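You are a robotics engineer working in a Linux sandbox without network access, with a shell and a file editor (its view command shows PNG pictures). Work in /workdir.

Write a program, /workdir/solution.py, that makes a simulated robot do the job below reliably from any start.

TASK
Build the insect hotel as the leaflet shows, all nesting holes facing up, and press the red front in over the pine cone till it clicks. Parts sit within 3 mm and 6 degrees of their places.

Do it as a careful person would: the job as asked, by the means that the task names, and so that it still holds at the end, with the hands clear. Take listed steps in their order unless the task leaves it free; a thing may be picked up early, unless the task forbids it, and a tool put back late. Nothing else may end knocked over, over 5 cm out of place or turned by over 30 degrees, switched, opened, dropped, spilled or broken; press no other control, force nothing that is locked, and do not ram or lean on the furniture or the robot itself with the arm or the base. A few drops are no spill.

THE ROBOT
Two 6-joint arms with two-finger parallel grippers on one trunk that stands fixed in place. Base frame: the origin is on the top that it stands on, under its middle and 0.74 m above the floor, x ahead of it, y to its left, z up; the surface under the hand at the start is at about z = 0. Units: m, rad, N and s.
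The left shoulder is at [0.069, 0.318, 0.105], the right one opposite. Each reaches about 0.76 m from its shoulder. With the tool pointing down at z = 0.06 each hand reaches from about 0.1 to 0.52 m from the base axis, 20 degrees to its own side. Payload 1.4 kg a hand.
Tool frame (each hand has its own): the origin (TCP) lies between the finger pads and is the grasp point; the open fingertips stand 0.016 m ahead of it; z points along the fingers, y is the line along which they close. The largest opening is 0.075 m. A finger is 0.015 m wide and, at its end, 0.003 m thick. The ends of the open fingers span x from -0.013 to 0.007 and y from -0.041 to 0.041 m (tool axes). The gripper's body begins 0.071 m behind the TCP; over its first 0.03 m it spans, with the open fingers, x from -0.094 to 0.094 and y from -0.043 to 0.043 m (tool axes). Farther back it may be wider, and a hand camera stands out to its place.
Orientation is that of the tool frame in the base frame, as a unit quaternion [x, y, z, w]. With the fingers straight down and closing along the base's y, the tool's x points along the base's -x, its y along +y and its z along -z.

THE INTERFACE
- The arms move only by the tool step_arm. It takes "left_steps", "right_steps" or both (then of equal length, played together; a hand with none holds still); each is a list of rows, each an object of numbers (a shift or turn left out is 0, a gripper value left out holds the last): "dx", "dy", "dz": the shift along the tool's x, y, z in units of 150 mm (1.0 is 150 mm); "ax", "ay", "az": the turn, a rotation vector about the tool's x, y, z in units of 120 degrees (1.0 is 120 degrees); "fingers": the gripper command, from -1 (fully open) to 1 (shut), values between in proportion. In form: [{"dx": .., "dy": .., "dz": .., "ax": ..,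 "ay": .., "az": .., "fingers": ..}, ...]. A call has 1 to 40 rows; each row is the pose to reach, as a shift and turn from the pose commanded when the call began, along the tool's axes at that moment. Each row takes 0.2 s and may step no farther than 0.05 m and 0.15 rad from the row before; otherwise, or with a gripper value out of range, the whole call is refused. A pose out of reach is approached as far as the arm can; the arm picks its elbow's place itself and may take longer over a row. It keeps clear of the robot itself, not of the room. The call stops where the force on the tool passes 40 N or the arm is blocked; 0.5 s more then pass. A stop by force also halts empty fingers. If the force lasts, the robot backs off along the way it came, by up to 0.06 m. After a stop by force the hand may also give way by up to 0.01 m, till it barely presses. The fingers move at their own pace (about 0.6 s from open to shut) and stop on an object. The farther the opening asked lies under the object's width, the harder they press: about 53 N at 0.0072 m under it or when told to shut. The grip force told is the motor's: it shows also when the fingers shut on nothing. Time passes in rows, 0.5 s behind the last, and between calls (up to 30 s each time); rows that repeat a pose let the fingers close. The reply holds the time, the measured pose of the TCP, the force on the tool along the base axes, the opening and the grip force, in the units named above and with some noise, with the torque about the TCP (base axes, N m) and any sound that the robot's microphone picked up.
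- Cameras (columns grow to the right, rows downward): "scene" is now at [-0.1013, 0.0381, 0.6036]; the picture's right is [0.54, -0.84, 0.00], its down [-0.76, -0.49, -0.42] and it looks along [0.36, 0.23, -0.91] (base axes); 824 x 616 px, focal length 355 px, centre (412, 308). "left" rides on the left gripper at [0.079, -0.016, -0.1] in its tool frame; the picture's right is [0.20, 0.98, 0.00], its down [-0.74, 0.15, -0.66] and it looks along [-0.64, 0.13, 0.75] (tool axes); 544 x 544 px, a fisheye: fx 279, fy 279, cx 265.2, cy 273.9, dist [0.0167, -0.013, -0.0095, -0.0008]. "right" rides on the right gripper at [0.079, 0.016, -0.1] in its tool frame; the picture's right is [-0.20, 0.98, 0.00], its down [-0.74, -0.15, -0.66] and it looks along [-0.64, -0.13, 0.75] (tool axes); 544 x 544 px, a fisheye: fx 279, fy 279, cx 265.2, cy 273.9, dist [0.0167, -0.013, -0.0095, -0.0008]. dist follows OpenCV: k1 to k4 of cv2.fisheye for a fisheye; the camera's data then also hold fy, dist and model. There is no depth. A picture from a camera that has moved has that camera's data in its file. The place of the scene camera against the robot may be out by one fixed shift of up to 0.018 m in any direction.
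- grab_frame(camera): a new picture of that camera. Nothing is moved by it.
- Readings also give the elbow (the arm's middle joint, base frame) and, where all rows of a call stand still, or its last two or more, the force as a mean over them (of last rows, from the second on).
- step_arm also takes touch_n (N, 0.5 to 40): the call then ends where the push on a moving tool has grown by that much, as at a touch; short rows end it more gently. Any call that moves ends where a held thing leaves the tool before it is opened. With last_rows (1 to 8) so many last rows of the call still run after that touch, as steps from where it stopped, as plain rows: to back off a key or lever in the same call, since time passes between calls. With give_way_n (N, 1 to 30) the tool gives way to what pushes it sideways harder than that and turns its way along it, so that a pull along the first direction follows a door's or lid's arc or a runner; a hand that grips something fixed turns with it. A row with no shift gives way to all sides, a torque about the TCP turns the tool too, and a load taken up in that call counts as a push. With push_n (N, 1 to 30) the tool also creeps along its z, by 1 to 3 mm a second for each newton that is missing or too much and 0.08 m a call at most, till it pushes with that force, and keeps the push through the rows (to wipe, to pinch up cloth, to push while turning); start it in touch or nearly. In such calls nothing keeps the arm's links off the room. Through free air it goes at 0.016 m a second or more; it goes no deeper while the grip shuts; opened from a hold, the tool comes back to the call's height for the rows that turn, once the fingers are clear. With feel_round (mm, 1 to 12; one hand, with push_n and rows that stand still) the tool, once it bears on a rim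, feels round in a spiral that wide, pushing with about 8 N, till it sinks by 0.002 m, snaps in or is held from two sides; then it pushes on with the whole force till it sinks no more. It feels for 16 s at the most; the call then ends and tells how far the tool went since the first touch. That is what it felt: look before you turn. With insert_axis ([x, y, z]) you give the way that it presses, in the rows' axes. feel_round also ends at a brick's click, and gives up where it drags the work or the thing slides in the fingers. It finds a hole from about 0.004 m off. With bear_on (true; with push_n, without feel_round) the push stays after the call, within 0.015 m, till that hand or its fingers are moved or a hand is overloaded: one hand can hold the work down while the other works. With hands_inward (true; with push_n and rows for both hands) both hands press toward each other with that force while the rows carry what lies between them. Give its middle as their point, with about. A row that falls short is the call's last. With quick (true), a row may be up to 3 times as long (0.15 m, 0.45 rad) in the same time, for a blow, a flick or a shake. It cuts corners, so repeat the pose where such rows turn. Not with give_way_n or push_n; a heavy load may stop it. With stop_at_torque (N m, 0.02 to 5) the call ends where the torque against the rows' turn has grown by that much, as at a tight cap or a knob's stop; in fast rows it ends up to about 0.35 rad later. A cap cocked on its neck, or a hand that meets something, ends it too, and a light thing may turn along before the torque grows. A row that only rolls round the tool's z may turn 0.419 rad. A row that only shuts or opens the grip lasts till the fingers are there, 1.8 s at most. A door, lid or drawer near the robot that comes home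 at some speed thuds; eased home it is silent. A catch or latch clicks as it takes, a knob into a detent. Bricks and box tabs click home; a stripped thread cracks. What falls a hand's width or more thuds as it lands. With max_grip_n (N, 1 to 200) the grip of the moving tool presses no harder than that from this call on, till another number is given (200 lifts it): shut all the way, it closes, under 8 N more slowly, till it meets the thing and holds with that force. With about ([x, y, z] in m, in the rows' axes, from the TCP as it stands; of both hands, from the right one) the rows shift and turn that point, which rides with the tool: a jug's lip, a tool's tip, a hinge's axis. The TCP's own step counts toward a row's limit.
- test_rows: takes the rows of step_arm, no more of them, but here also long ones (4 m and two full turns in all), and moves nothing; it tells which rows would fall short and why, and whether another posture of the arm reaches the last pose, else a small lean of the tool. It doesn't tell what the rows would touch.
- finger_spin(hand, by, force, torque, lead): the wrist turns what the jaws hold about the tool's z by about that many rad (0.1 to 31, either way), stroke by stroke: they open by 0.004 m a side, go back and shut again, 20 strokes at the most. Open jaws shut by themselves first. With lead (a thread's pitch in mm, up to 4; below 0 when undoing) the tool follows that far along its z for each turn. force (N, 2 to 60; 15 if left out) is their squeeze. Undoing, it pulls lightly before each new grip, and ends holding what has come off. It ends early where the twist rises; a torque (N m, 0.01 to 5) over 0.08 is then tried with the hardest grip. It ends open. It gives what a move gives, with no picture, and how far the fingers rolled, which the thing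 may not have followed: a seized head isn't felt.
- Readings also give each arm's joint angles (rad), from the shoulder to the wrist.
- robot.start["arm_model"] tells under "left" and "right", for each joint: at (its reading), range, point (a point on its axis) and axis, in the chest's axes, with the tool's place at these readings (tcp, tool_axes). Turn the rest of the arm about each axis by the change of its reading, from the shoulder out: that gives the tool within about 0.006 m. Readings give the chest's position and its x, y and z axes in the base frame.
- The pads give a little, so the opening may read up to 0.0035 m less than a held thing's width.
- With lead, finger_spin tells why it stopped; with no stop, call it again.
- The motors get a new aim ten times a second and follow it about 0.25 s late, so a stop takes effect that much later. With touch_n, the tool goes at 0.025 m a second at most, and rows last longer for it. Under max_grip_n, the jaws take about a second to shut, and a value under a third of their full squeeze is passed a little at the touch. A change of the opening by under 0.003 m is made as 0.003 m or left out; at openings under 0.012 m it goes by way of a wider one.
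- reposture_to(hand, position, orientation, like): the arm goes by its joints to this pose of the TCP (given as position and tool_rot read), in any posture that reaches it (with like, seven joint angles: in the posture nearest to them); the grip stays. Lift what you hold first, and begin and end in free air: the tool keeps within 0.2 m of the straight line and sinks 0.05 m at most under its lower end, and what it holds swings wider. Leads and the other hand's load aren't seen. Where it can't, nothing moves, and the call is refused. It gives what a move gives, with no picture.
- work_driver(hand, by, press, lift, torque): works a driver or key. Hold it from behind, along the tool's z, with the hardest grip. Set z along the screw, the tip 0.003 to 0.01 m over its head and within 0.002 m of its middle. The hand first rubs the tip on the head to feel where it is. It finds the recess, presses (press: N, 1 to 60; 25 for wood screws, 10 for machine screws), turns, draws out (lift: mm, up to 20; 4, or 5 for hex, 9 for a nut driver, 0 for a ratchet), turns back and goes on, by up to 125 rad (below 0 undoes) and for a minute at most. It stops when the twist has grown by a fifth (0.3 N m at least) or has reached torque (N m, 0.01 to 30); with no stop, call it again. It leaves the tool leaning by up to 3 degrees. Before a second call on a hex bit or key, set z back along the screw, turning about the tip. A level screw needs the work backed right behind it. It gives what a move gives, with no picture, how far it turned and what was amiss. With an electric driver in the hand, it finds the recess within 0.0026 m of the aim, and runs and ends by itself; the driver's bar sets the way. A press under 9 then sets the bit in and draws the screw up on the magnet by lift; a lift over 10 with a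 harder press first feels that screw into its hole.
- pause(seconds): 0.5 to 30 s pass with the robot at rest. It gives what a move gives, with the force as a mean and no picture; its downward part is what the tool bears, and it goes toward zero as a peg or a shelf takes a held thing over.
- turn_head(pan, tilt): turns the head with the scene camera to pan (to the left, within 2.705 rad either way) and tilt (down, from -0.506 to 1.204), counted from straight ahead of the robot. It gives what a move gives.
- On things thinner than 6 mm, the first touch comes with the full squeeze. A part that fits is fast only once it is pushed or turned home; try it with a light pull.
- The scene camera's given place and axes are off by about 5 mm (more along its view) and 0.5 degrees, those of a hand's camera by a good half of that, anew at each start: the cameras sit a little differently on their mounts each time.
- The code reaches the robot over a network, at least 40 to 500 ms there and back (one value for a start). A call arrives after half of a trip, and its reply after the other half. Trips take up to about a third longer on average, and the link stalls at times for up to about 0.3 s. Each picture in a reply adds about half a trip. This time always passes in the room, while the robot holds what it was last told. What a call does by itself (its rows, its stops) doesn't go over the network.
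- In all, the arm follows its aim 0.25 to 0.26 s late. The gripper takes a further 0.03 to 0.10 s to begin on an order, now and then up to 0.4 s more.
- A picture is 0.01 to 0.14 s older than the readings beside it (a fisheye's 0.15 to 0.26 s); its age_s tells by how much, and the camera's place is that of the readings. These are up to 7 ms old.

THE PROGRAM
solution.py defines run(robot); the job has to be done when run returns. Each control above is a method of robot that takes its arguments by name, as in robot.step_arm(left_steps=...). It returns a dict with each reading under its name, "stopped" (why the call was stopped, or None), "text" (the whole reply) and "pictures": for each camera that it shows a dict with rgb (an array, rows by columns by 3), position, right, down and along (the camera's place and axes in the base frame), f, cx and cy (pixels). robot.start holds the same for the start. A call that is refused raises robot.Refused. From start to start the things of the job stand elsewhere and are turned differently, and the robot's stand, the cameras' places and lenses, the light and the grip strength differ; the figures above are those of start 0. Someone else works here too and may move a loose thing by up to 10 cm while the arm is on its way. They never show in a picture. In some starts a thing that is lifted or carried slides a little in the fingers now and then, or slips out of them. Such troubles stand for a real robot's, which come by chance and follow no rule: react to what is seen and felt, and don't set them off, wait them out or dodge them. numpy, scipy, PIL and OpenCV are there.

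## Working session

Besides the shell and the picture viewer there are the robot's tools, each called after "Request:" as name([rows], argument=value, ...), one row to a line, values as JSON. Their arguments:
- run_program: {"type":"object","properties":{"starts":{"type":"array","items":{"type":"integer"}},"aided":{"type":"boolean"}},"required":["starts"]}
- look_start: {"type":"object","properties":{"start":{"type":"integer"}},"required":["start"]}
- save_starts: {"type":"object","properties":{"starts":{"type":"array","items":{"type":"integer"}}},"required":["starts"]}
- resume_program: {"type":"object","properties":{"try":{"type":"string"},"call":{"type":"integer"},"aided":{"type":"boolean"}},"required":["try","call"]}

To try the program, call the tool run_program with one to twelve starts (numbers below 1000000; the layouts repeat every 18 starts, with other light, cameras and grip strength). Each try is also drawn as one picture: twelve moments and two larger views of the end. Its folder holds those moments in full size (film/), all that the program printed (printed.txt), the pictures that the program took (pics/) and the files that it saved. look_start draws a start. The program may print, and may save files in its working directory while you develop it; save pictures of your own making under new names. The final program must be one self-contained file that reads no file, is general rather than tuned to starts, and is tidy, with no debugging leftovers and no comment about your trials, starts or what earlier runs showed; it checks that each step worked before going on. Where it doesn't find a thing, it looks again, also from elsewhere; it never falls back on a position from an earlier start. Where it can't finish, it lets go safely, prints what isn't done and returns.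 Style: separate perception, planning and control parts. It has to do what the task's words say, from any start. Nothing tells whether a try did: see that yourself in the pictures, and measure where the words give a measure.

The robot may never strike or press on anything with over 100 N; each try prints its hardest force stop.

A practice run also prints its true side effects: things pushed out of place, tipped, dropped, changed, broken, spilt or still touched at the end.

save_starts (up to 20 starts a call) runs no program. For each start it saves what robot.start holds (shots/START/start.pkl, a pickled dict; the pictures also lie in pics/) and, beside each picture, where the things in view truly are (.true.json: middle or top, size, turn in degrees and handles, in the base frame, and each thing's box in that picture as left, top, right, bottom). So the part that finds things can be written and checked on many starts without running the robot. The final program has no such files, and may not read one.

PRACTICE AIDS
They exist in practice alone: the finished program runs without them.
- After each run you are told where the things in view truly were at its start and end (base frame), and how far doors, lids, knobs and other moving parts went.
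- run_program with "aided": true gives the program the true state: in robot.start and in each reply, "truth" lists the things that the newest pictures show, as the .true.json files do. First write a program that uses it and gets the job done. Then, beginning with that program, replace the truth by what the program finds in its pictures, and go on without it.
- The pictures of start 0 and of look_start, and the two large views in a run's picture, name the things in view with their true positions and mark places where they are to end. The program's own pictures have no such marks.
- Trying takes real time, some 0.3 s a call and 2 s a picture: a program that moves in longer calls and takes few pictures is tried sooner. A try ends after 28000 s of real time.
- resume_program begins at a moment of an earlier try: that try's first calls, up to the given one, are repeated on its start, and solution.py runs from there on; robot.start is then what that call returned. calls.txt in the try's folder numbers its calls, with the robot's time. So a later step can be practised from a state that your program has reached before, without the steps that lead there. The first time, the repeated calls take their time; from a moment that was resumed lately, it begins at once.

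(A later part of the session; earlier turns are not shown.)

Request:
run_program(starts=[54,55,56,57,58,59,60,61,62,64], aided=true)

```text
start 54: the program ran to its end; ended at 4792 s after 1395 calls; force stops 0; side effects: none; picture: runs/024_start54/film.png
truly, at the start (base frame, m): short divider middle [0.35, 0.105, 0.038], turned 0.0 degrees; long divider middle [0.35, 0.045, 0.038], turned 0.0 degrees; bamboo tube middle [0.161, 0.562, 0.046], turned -135.0 degrees; bamboo tube middle [0.102, 0.595, 0.034], turned -171.0 degrees; bamboo tube middle [0.122, 0.463, 0.034], turned 95.0 degrees; bamboo tube middle [0.146, 0.385, 0.034], turned -48.0 degrees; bamboo tube middle [0.3, 0.649, 0.046], turned -177.0 degrees; bamboo tube middle [0.375, 0.716, 0.012], turned 179.0 degrees; bamboo tube middle [0.255, 0.5, 0.046], turned -150.0 degrees; bamboo tube middle [0.255, 0.44, 0.046], turned -100.0 degrees; drilled block middle [0.136, 0.174, 0.034], turned 155.0 degrees; drilled block middle [0.109, 0.046, 0.034], turned 7.0 degrees; drilled block middle [0.202, -0.01, 0.046], turned -90.0 degrees; nesting brick middle [0.134, -0.141, 0.034], turned 88.0 degrees; reed bundle middle [0.335, 0.44, 0.046], turned -90.0 degrees; pine cone middle [0.408, 0.445, 0.033], turned -90.0 degrees
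truly, at the end (base frame, m): short divider middle [0.35, 0.105, 0.038], turned 0.0 degrees; long divider middle [0.35, 0.044, 0.038], turned 0.0 degrees; bamboo tube middle [0.161, 0.562, 0.046], turned -135.0 degrees; bamboo tube middle [0.113, 0.613, 0.034], turned -167.0 degrees; bamboo tube middle [0.122, 0.463, 0.034], turned 95.0 degrees; bamboo tube middle [0.146, 0.385, 0.034], turned -48.0 degrees; bamboo tube middle [0.3, 0.649, 0.046], turned -177.0 degrees; bamboo tube middle [0.375, 0.716, 0.012], turned 179.0 degrees; bamboo tube middle [0.255, 0.5, 0.046], turned -150.0 degrees; bamboo tube middle [0.255, 0.44, 0.046], turned -100.0 degrees; drilled block middle [0.06, 0.125, 0.012], turned -102.0 degrees; drilled block middle [0.113, 0.026, 0.034], turned -11.0 degrees; drilled block middle [0.197, -0.05, 0.024], turned -55.0 degrees; nesting brick middle [0.134, -0.141, 0.034], turned 88.0 degrees; reed bundle middle [0.335, 0.44, 0.046], turned -90.0 degrees; pine cone middle [0.339, 0.27, 0.041], turned 166.0 degrees

start 55: the program ran to its end; ended at 11285 s after 2811 calls; force stops 0; side effects: none; picture: runs/024_start55/film.png
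truly, at the start (base frame, m): short divider middle [0.4, 0.055, 0.038], turned 0.0 degrees; long divider middle [0.4, -0.005, 0.038], turned 0.0 degrees; bamboo tube middle [0.164, 0.567, 0.034], turned 38.0 degrees; bamboo tube middle [0.233, 0.613, 0.046], turned 91.0 degrees; bamboo tube middle [0.164, 0.478, 0.012], turned 90.0 degrees; bamboo tube middle [0.17, 0.422, 0.012], turned -88.0 degrees; bamboo tube middle [0.342, 0.611, 0.046], turned -37.0 degrees; bamboo tube middle [0.533, 0.525, 0.012], turned 90.0 degrees; bamboo tube middle [0.305, 0.45, 0.046], turned -150.0 degrees; bamboo tube middle [0.288, 0.082, 0.046], turned 119.0 degrees; drilled block middle [0.145, 0.121, 0.034], turned -174.0 degrees; drilled block middle [0.176, 0.2, 0.034], turned -41.0 degrees; drilled block middle [0.158, -0.019, 0.034], turned -170.0 degrees; nesting brick middle [0.244, -0.166, 0.046], turned 66.0 degrees; reed bundle middle [0.367, 0.363, 0.046], turned -137.0 degrees; pine cone middle [0.444, 0.356, 0.033], turned -112.0 degrees
truly, at the end (base frame, m): short divider middle [0.294, 0.22, 0.046], turned -180.0 degrees; long divider middle [0.367, 0.067, 0.059], turned -24.0 degrees; bamboo tube middle [0.17, 0.422, 0.012], turned -88.0 degrees; bamboo tube middle [0.533, 0.525, 0.012], turned 90.0 degrees; bamboo tube middle [0.305, 0.45, 0.046], turned -150.0 degrees; bamboo tube middle [0.285, 0.083, 0.046], turned 119.0 degrees; drilled block middle [0.145, 0.121, 0.034], turned -174.0 degrees; drilled block middle [0.176, 0.2, 0.034], turned -41.0 degrees; drilled block middle [0.158, -0.019, 0.034], turned -170.0 degrees; nesting brick middle [0.244, -0.166, 0.046], turned 66.0 degrees; reed bundle middle [0.458, 0.384, 0.036], turned -76.0 degrees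; pine cone middle [0.092, 0.5, 0.018], turned -133.0 degrees; roof board middle [0.4, -0.078, 0.051], turned 0.0 degrees; roof board middle [0.4, -0.139, 0.052], turned 0.0 degrees; gable front middle [0.397, 0.221, 0.078], turned -89.0 degrees; insect hotel case middle [0.347, 0.22, 0.052], turned -90.0 degrees

start 56: the program ran to its end; ended at 1654 s after 471 calls; force stops 0; side effects: none; picture: runs/024_start56/film.png
truly, at the start (base frame, m): short divider middle [0.4, -0.145, 0.038], turned 0.0 degrees; long divider middle [0.4, -0.205, 0.038], turned 0.0 degrees; bamboo tube middle [0.257, 0.412, 0.046], turned 51.0 degrees; bamboo tube middle [0.189, 0.415, 0.034], turned -8.0 degrees; bamboo tube middle [0.174, 0.2, 0.034], turned 145.0 degrees; bamboo tube middle [0.173, 0.28, 0.034], turned 15.0 degrees; bamboo tube middle [0.489, 0.289, 0.046], turned 45.0 degrees; bamboo tube middle [0.305, 0.31, 0.046], turned 160.0 degrees; bamboo tube middle [0.401, 0.256, 0.046], turned 26.0 degrees; bamboo tube middle [0.305, 0.19, 0.046], turned -100.0 degrees; drilled block middle [0.163, -0.123, 0.034], turned 162.0 degrees; drilled block middle [0.162, -0.026, 0.034], turned 11.0 degrees; drilled block middle [0.188, -0.197, 0.034], turned -26.0 degrees; nesting brick middle [0.218, -0.398, 0.042], turned 86.0 degrees; reed bundle middle [0.379, 0.158, 0.046], turned -77.0 degrees; pine cone middle [0.458, 0.195, 0.033], turned -90.0 degrees
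truly, at the end (base frame, m): short divider middle [0.403, -0.144, 0.038], turned 0.0 degrees; long divider middle [0.402, -0.204, 0.038], turned 1.0 degrees; bamboo tube middle [0.257, 0.413, 0.046], turned 51.0 degrees; bamboo tube middle [0.189, 0.415, 0.034], turned -8.0 degrees; bamboo tube middle [0.244, 0.51, 0.034], turned 134.0 degrees; bamboo tube middle [0.173, 0.28, 0.034], turned 15.0 degrees; bamboo tube middle [0.403, -0.519, 0.012], turned -32.0 degrees; bamboo tube middle [0.305, 0.311, 0.046], turned 160.0 degrees; bamboo tube middle [0.401, 0.257, 0.046], turned 26.0 degrees; bamboo tube middle [0.305, 0.191, 0.046], turned -100.0 degrees; drilled block middle [0.163, -0.123, 0.034], turned 161.0 degrees; drilled block middle [0.261, 0.45, 0.034], turned -91.0 degrees; drilled block middle [0.188, -0.197, 0.034], turned -26.0 degrees; nesting brick middle [0.218, -0.397, 0.042], turned 86.0 degrees; reed bundle middle [0.379, 0.159, 0.046], turned -77.0 degrees; pine cone middle [0.55, 0.176, 0.018], turned -104.0 degrees

start 57: the program ran to its end; ended at 3013 s after 694 calls; force stops 0; side effects: none; picture: runs/024_start57/film.png
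truly, at the start (base frame, m): short divider middle [0.4, -0.145, 0.038], turned 0.0 degrees; long divider middle [0.4, -0.205, 0.038], turned 0.0 degrees; bamboo tube middle [0.164, 0.316, 0.034], turned -5.0 degrees; bamboo tube middle [0.193, 0.013, 0.034], turned -16.0 degrees; bamboo tube middle [0.173, 0.107, 0.034], turned -147.0 degrees; bamboo tube middle [0.375, 0.435, 0.034], turned 80.0 degrees; bamboo tube middle [0.332, 0.417, 0.046], turned -77.0 degrees; bamboo tube middle [0.339, 0.249, 0.046], turned -88.0 degrees; bamboo tube middle [0.305, 0.19, 0.046], turned -100.0 degrees; drilled block middle [0.269, -0.129, 0.046], turned -5.0 degrees; drilled block middle [0.175, -0.068, 0.034], turned -159.0 degrees; drilled block middle [0.172, -0.143, 0.034], turned -96.0 degrees; nesting brick middle [0.215, -0.27, 0.046], turned 56.0 degrees; reed bundle middle [0.385, 0.19, 0.046], turned -90.0 degrees; pine cone middle [0.469, 0.187, 0.033], turned 16.0 degrees; roof board middle [0.4, -0.274, 0.052], turned 0.0 degrees
truly, at the end (base frame, m): short divider middle [0.398, -0.087, 0.017], turned 18.0 degrees; long divider middle [0.46, -0.295, 0.036], turned 5.0 degrees; bamboo tube middle [0.169, 0.374, 0.034], turned 24.0 degrees; bamboo tube middle [0.164, 0.316, 0.034], turned -5.0 degrees; bamboo tube middle [0.193, 0.013, 0.034], turned -16.0 degrees; bamboo tube middle [0.173, 0.107, 0.034], turned -147.0 degrees; bamboo tube middle [0.375, 0.435, 0.034], turned 80.0 degrees; bamboo tube middle [0.332, 0.417, 0.046], turned -77.0 degrees; bamboo tube middle [0.339, 0.249, 0.046], turned -88.0 degrees; bamboo tube middle [0.305, 0.19, 0.046], turned -100.0 degrees; drilled block middle [0.259, -0.418, 0.034], turned -90.0 degrees; drilled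 block middle [0.175, -0.068, 0.034], turned -159.0 degrees; drilled block middle [0.172, -0.143, 0.034], turned -96.0 degrees; nesting brick middle [0.215, -0.27, 0.046], turned 56.0 degrees; reed bundle middle [0.385, 0.19, 0.046], turned -90.0 degrees; roof board middle [0.4, -0.269, 0.052], turned 0.0 degrees

start 58: the program ran to its end; ended at 3599 s after 1342 calls; force stops 0; side effects: none; picture: runs/024_start58/film.png
truly, at the start (base frame, m): short divider middle [0.4, -0.045, 0.038], turned 0.0 degrees; long divider middle [0.4, -0.105, 0.038], turned 0.0 degrees; bamboo tube middle [0.197, 0.483, 0.034], turned -164.0 degrees; bamboo tube middle [0.17, 0.429, 0.034], turned -9.0 degrees; bamboo tube middle [0.15, 0.121, 0.034], turned 101.0 degrees; bamboo tube middle [0.188, 0.211, 0.034], turned 52.0 degrees; bamboo tube middle [0.488, 0.388, 0.046], turned -5.0 degrees; bamboo tube middle [0.404, 0.563, 0.012], turned 0.0 degrees; bamboo tube middle [0.357, 0.378, 0.046], turned 179.0 degrees; bamboo tube middle [0.305, 0.29, 0.046], turned -100.0 degrees; drilled block middle [0.168, -0.11, 0.034], turned 103.0 degrees; drilled block middle [0.18, 0.062, 0.039], turned 110.0 degrees; drilled block middle [0.257, -0.115, 0.046], turned -10.0 degrees; nesting brick middle [0.181, -0.223, 0.041], turned -10.0 degrees; reed bundle middle [0.376, 0.267, 0.046], turned 29.0 degrees; pine cone middle [0.458, 0.295, 0.033], turned -90.0 degrees
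truly, at the end (base frame, m): short divider middle [0.4, -0.045, 0.038], turned 0.0 degrees; long divider middle [0.4, -0.105, 0.038], turned 0.0 degrees; bamboo tube middle [0.185, 0.158, 0.034], turned 154.0 degrees; bamboo tube middle [0.123, 0.01, 0.034], turned -53.0 degrees; bamboo tube middle [0.15, 0.121, 0.034], turned 101.0 degrees; bamboo tube middle [0.188, 0.211, 0.034], turned 52.0 degrees; bamboo tube middle [0.183, -0.006, 0.034], turned 10.0 degrees; bamboo tube middle [0.426, 0.561, 0.012], turned 178.0 degrees; bamboo tube middle [0.357, 0.378, 0.046], turned 179.0 degrees; bamboo tube middle [0.305, 0.29, 0.046], turned -100.0 degrees; drilled block middle [0.168, -0.11, 0.034], turned 103.0 degrees; drilled block middle [0.18, 0.062, 0.039], turned 110.0 degrees; drilled block middle [0.257, -0.115, 0.046], turned -10.0 degrees; nesting brick middle [0.181, -0.223, 0.041], turned -9.0 degrees; reed bundle middle [0.261, -0.192, 0.046], turned 165.0 degrees; pine cone middle [0.398, 0.122, 0.041], turned -76.0 degrees

start 59: the program crashed; ended at 4325 s after 1140 calls; force stops 0; side effects: ih cone is still touched; picture: runs/024_start59/film.png
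truly, at the start (base frame, m): short divider middle [0.4, -0.145, 0.038], turned 0.0 degrees; long divider middle [0.4, -0.205, 0.038], turned 0.0 degrees; bamboo tube middle [0.165, 0.315, 0.012], turned -90.0 degrees; bamboo tube middle [0.15, 0.097, 0.034], turned -106.0 degrees; bamboo tube middle [0.173, 0.153, 0.012], turned 91.0 degrees; bamboo tube middle [0.301, 0.463, 0.012], turned -179.0 degrees; bamboo tube middle [0.305, 0.31, 0.046], turned 160.0 degrees; bamboo tube middle [0.305, 0.25, 0.046], turned -150.0 degrees; bamboo tube middle [0.305, 0.19, 0.046], turned -100.0 degrees; drilled block middle [0.166, -0.027, 0.034], turned 60.0 degrees; drilled block middle [0.165, -0.207, 0.025], turned 93.0 degrees; drilled block middle [0.145, 0.044, 0.034], turned 104.0 degrees; nesting brick middle [0.243, -0.44, 0.025], turned 11.0 degrees; reed bundle middle [0.375, 0.199, 0.046], turned -172.0 degrees; pine cone middle [0.458, 0.195, 0.033], turned -90.0 degrees; roof board middle [0.4, -0.274, 0.052], turned 0.0 degrees
truly, at the end (base frame, m): short divider middle [0.341, 0.068, 0.068], turned 2.0 degrees; long divider middle [0.294, 0.021, 0.046], turned 90.0 degrees; bamboo tube middle [0.171, 0.4, 0.034], turned -75.0 degrees; bamboo tube middle [0.165, 0.315, 0.012], turned -90.0 degrees; bamboo tube middle [0.15, 0.097, 0.034], turned -106.0 degrees; bamboo tube middle [0.173, 0.153, 0.012], turned 91.0 degrees; bamboo tube middle [0.391, 0.512, 0.012], turned -27.0 degrees; bamboo tube middle [0.306, 0.31, 0.046], turned 160.0 degrees; bamboo tube middle [0.306, 0.25, 0.046], turned -150.0 degrees; bamboo tube middle [0.306, 0.19, 0.046], turned -100.0 degrees; drilled block middle [0.166, -0.027, 0.034], turned 60.0 degrees; drilled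 block middle [0.165, -0.207, 0.025], turned 93.0 degrees; drilled block middle [0.145, 0.044, 0.034], turned 104.0 degrees; nesting brick middle [0.243, -0.44, 0.025], turned 11.0 degrees; reed bundle middle [0.376, 0.199, 0.046], turned -172.0 degrees; pine cone middle [0.389, 0.021, 0.12], turned -6.0 degrees
Traceback (most recent call last):
  File "solution.py", line 2261, in run
    try: _run(_Rec(robot))
         ~~~~^^^^^^^^^^^^^
  File "solution.py", line 2225, in run
    Builder(shop, lookout).build()
    ~~~~~~~~~~~~~~~~~~~~~~~~~~~~^^
  File "solution.py", line 2296, in build
    try: return _build(self)
                ~~~~~~^^^^^^
  File "solution.py", line 1956, in build
    self.insert(leg, seat)
    ~~~~~~~~~~~^^^^^^^^^^^
  File "solution.py", line 2125, in insert
    self.carry(arm, self.scene.hotel @ seat.above @ leg.symmetry)
    ~~~~~~~~~~^^^^^^^^^^^^^^^^^^^^^^^^^^^^^^^^^^^^^^^^^^^^^^^^^^^
  File "solution.py", line 2068, in carry
    self.go_to(arm, pose @ inverse(arm.grip), (0, -0.005, -0.01))
    ~~~~~~~~~~^^^^^^^^^^^^^^^^^^^^^^^^^^^^^^^^^^^^^^^^^^^^^^^^^^^
  File "solution.py", line 2018, in go_to
    self.shop.travel(arm, arm.model.angles(self.reachable(arm, tool, rises)), opening)
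    ~~~~~~~~~~~~~~~~^^^^^^^^^^^^^^^^^^^^^^^^^^^^^^^^^^^^^^^^^^^^^^^^^^^^^^^^^^^^^^^^^^
  File "solution.py", line 1669, in travel
    if not arm.swing(Router(arm, self.obstacles(arm, arm.held)).route(arm.angles, posture), opening):
           ~~~~~~~~~^^^^^^^^^^^^^^^^^^^^^^^^^^^^^^^^^^^^^^^^^^^^^^^^^^^^^^^^^^^^^^^^^^^^^^^^^^^^^^^^
  File "solution.py", line 2290, in swing
    self._play=play; _swing(self,postures); del self._play
                     ~~~~~~^^^^^^^^^^^^^^^
  File "solution.py", line 1593, in swing
    return self._play(np.array(rows[1:] + rows[-1:]), opening)
           ~~~~~~~~~~^^^^^^^^^^^^^^^^^^^^^^^^^^^^^^^^^^^^^^^^^
  File "solution.py", line 2288, in play
    k=_R.integers(3,max(4,int(len(rows)*.7))); _play(self,rows[:k]); _play(self,rows[k:k+3],min(self.opening+.025,.075)); _play(self,rows[[k+2]*4],0.0)
                                                                                                                                     ~~~~^^^^^^^^^
IndexError: index 5 is out of bounds for axis 0 with size 3

start 60: the program ran to its end; ended at 1281 s after 354 calls; force stops 0; side effects: none; picture: runs/024_start60/film.png
truly, at the start (base frame, m): short divider middle [0.4, -0.345, 0.038], turned 0.0 degrees; long divider middle [0.4, -0.405, 0.038], turned 0.0 degrees; bamboo tube middle [0.166, 0.201, 0.012], turned 91.0 degrees; bamboo tube middle [0.193, 0.147, 0.034], turned 140.0 degrees; bamboo tube middle [0.172, 0.067, 0.012], turned -86.0 degrees; bamboo tube middle [0.145, -0.079, 0.034], turned 90.0 degrees; bamboo tube middle [0.298, 0.218, 0.046], turned 97.0 degrees; bamboo tube middle [0.393, 0.123, 0.046], turned -161.0 degrees; bamboo tube middle [0.403, 0.071, 0.046], turned 84.0 degrees; bamboo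 tube middle [0.305, -0.01, 0.046], turned -100.0 degrees; drilled block middle [0.278, -0.381, 0.046], turned 52.0 degrees; drilled block middle [0.165, -0.46, 0.034], turned 33.0 degrees; drilled block middle [0.189, -0.169, 0.034], turned -170.0 degrees; nesting brick middle [0.217, -0.575, 0.046], turned 168.0 degrees; reed bundle middle [0.387, 0.003, 0.046], turned 82.0 degrees; pine cone middle [0.461, 0.019, 0.033], turned 91.0 degrees
truly, at the end (base frame, m): short divider middle [0.4, -0.345, 0.038], turned 0.0 degrees; long divider middle [0.4, -0.405, 0.038], turned 0.0 degrees; bamboo tube middle [0.166, 0.201, 0.012], turned 91.0 degrees; bamboo tube middle [0.193, 0.147, 0.034], turned 140.0 degrees; bamboo tube middle [0.172, 0.067, 0.012], turned -86.0 degrees; bamboo tube middle [0.145, -0.079, 0.034], turned 90.0 degrees; bamboo tube middle [0.298, 0.218, 0.046], turned 97.0 degrees; bamboo tube middle [0.393, 0.123, 0.046], turned -161.0 degrees; bamboo tube middle [0.403, 0.071, 0.046], turned 84.0 degrees; bamboo tube middle [0.305, -0.01, 0.046], turned -100.0 degrees; drilled block middle [0.278, -0.381, 0.046], turned 52.0 degrees; drilled block middle [0.165, -0.46, 0.034], turned 33.0 degrees; drilled block middle [0.189, -0.169, 0.034], turned -170.0 degrees; nesting brick middle [0.191, -0.558, 0.033], turned 113.0 degrees; reed bundle middle [0.387, 0.003, 0.046], turned 83.0 degrees; pine cone middle [0.391, -0.179, 0.041], turned 113.0 degrees

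start 61: the program ran to its end; ended at 1171 s after 374 calls; force stops 0; side effects: none; picture: runs/024_start61/film.png
truly, at the start (base frame, m): short divider middle [0.4, 0.055, 0.038], turned 0.0 degrees; long divider middle [0.4, -0.005, 0.038], turned 0.0 degrees; bamboo tube middle [0.245, 0.57, 0.046], turned -90.0 degrees; bamboo tube middle [0.189, 0.577, 0.034], turned 83.0 degrees; bamboo tube middle [0.212, 0.361, 0.046], turned -50.0 degrees; bamboo tube middle [0.158, 0.432, 0.034], turned 146.0 degrees; bamboo tube middle [0.277, 0.664, 0.012], turned -177.0 degrees; bamboo tube middle [0.536, 0.557, 0.012], turned -90.0 degrees; bamboo tube middle [0.288, 0.344, 0.046], turned 21.0 degrees; bamboo tube middle [0.305, 0.39, 0.046], turned -100.0 degrees; drilled block middle [0.154, 0.213, 0.034], turned 153.0 degrees; drilled block middle [0.248, 0.057, 0.046], turned -111.0 degrees; drilled block middle [0.161, 0.077, 0.034], turned 140.0 degrees; nesting brick middle [0.174, -0.08, 0.04], turned -132.0 degrees; reed bundle middle [0.373, 0.364, 0.046], turned -122.0 degrees; pine cone middle [0.458, 0.395, 0.033], turned -90.0 degrees
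truly, at the end (base frame, m): short divider middle [0.295, 0.22, 0.046], turned -180.0 degrees; long divider middle [0.295, 0.22, 0.046], turned -90.0 degrees; bamboo tube middle [0.212, 0.361, 0.046], turned -50.0 degrees; bamboo tube middle [0.536, 0.557, 0.012], turned -90.0 degrees; bamboo tube middle [0.288, 0.344, 0.046], turned 21.0 degrees; bamboo tube middle [0.305, 0.39, 0.046], turned -100.0 degrees; drilled block middle [0.154, 0.213, 0.034], turned 153.0 degrees; drilled block middle [0.248, 0.057, 0.046], turned -111.0 degrees; drilled block middle [0.161, 0.077, 0.034], turned 140.0 degrees; nesting brick middle [0.174, -0.08, 0.04], turned -132.0 degrees; reed bundle middle [0.373, 0.364, 0.046], turned -122.0 degrees; roof board middle [0.401, -0.078, 0.051], turned 0.0 degrees; roof board middle [0.4, -0.139, 0.052], turned 0.0 degrees; gable front middle [0.398, 0.221, 0.078], turned -89.0 degrees; insect hotel case middle [0.347, 0.22, 0.052], turned -90.0 degrees; hotel work board middle [0.35, 0.22, 0.013], turned -90.0 degrees

start 62: the program ran to its end; ended at 2033 s after 553 calls; force stops 0; side effects: none; picture: runs/024_start62/film.png
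truly, at the start (base frame, m): short divider middle [0.4, -0.045, 0.038], turned 0.0 degrees; long divider middle [0.4, -0.105, 0.038], turned 0.0 degrees; bamboo tube middle [0.145, 0.446, 0.034], turned 9.0 degrees; bamboo tube middle [0.224, 0.508, 0.046], turned 1.0 degrees; bamboo tube middle [0.162, 0.235, 0.012], turned -92.0 degrees; bamboo tube middle [0.286, 0.504, 0.046], turned -15.0 degrees; bamboo tube middle [0.375, 0.518, 0.046], turned 165.0 degrees; bamboo tube middle [0.305, 0.35, 0.046], turned -150.0 degrees; bamboo tube middle [0.305, 0.29, 0.046], turned -100.0 degrees; drilled block middle [0.17, 0.115, 0.034], turned -149.0 degrees; drilled block middle [0.16, 0.017, 0.034], turned -15.0 degrees; drilled block middle [0.179, -0.06, 0.034], turned -33.0 degrees; nesting brick middle [0.257, -0.178, 0.046], turned -94.0 degrees; reed bundle middle [0.385, 0.29, 0.046], turned -90.0 degrees; pine cone middle [0.477, 0.309, 0.033], turned 56.0 degrees; roof board middle [0.4, -0.174, 0.052], turned 0.0 degrees
truly, at the end (base frame, m): short divider middle [0.401, -0.046, 0.038], turned 0.0 degrees; long divider middle [0.389, -0.085, 0.029], turned 0.0 degrees; bamboo tube middle [0.145, 0.446, 0.034], turned 9.0 degrees; bamboo tube middle [0.224, 0.508, 0.046], turned 1.0 degrees; bamboo tube middle [0.196, 0.371, 0.034], turned -157.0 degrees; bamboo tube middle [0.162, 0.235, 0.012], turned -92.0 degrees; bamboo tube middle [0.286, 0.504, 0.046], turned -15.0 degrees; bamboo tube middle [0.375, 0.518, 0.046], turned 165.0 degrees; bamboo tube middle [0.305, 0.35, 0.046], turned -150.0 degrees; bamboo tube middle [0.305, 0.29, 0.046], turned -100.0 degrees; drilled block middle [0.17, 0.115, 0.034], turned -149.0 degrees; drilled block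 middle [0.16, 0.017, 0.034], turned -15.0 degrees; drilled block middle [0.179, -0.06, 0.034], turned -32.0 degrees; nesting brick middle [0.257, -0.178, 0.046], turned -94.0 degrees; reed bundle middle [0.383, 0.29, 0.046], turned -89.0 degrees; pine cone middle [0.388, 0.118, 0.038], turned -172.0 degrees

start 64: the program ran to its end; ended at 2524 s after 717 calls; force stops 0; side effects: none; picture: runs/024_start64/film.png
truly, at the start (base frame, m): short divider middle [0.4, -0.245, 0.038], turned 0.0 degrees; long divider middle [0.4, -0.305, 0.038], turned 0.0 degrees; bamboo tube middle [0.189, 0.237, 0.034], turned -43.0 degrees; bamboo tube middle [0.17, 0.286, 0.012], turned -88.0 degrees; bamboo tube middle [0.149, 0.051, 0.034], turned 94.0 degrees; bamboo tube middle [0.195, 0.156, 0.034], turned 73.0 degrees; bamboo tube middle [0.305, 0.27, 0.046], turned 110.0 degrees; bamboo tube middle [0.292, 0.369, 0.012], turned -179.0 degrees; bamboo tube middle [0.305, 0.15, 0.046], turned -150.0 degrees; bamboo tube middle [0.305, 0.09, 0.046], turned -100.0 degrees; drilled block middle [0.282, -0.214, 0.046], turned 8.0 degrees; drilled block middle [0.158, -0.1, 0.034], turned 2.0 degrees; drilled block middle [0.19, -0.205, 0.034], turned 163.0 degrees; nesting brick middle [0.168, -0.439, 0.039], turned -121.0 degrees; reed bundle middle [0.385, 0.09, 0.046], turned -90.0 degrees; pine cone middle [0.468, 0.055, 0.033], turned 19.0 degrees
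truly, at the end (base frame, m): short divider middle [0.368, -0.245, 0.038], turned 1.0 degrees; long divider middle [0.4, -0.305, 0.038], turned 0.0 degrees; bamboo tube middle [0.189, 0.237, 0.034], turned -43.0 degrees; bamboo tube middle [0.17, 0.286, 0.012], turned -88.0 degrees; bamboo tube middle [0.336, 0.409, 0.034], turned -46.0 degrees; bamboo tube middle [0.195, 0.156, 0.034], turned 72.0 degrees; bamboo tube middle [0.305, 0.27, 0.046], turned 110.0 degrees; bamboo tube middle [0.292, 0.369, 0.012], turned -179.0 degrees; bamboo tube middle [0.382, 0.408, 0.034], turned -56.0 degrees; bamboo tube middle [0.411, 0.348, 0.034], turned 106.0 degrees; drilled block middle [0.282, -0.214, 0.046], turned 8.0 degrees; drilled block middle [0.158, -0.1, 0.034], turned 2.0 degrees; drilled block middle [0.16, -0.171, 0.012], turned 154.0 degrees; nesting brick middle [0.094, -0.505, 0.034], turned -179.0 degrees; reed bundle middle [0.459, 0.083, 0.036], turned -113.0 degrees; pine cone middle [0.15, 0.233, 0.018], turned 120.0 degrees
```

```bash
cd /workdir; wc src/*.py; ls dev; cat dev/build.sh
```

```text
   278   1564  12463 src/a_geometry.py
   274   2595  16802 src/b_kit.py
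   221   1296  11333 src/c1_view.py
    79    443   3906 src/c2_calibration.py
   148    848   7017 src/c3_scene.py
   164   1090   9474 src/c4_finder.py
   163   1138   9523 src/d1_room.py
   164   1179   9611 src/d2_planner.py
   147    740   7207 src/e_control.py
   296   1775  16359 src/f1_workshop.py
   299   1540  15050 src/f2_builder.py
  2233  14208 118745 total
G.pkl
H17.pkl
ba.py
base.py
bh.py
build.sh
bund.py
cal0.py
cal1.py
cal2.py
cell.py
cone2.py
cone3.py
cone4.py
cone5.py
cone6.py
cones.pkl
det.py
detall.sh
e1.py
e2.py
e3.py
e4.py
ed.py
ends.pkl
ends.py
ends2.py
ends3.py
fing.py
front.py
front2.py
geo.py
geo2.py
hooks.py
inhand.py
ins.py
k0.py
keep.py
keep2.py
keep3.py
keep4.py
keep5.py
keep6.py
keep7.py
kin.py
lg.sh
lib.py
ls_truth.py
marks.py
mis.sh
mock.py
orth.py
plan.py
pp.py
r1.py
scene0.pkl
scene1.pkl
scene10.pkl
scene11.pkl
scene12.pkl
scene13.pkl
scene14.pkl
scene15.pkl
scene16.pkl
scene17.pkl
scene2.pkl
scene3.pkl
scene4.pkl
scene5.pkl
scene6.pkl
scene7.pkl
scene8.pkl
scene9.pkl
seated.py
sec.sh
seg.sh
sheet.py
show.py
t.py
t1.py
t2.py
t3.py
tr.py
truecam.py
x1.py
x2.py
x3.py
x4.py
x5.py
#!/bin/bash
# build.sh [final]
cd /workdir
if [ "$1" = final ]; then cat src/*.py | grep -v '# dev$' > solution.py; else cat src/*.py dev/hooks.py $1 > solution.py; fi
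python -c "compile(open('solution.py').read(),'solution.py','exec')"
```

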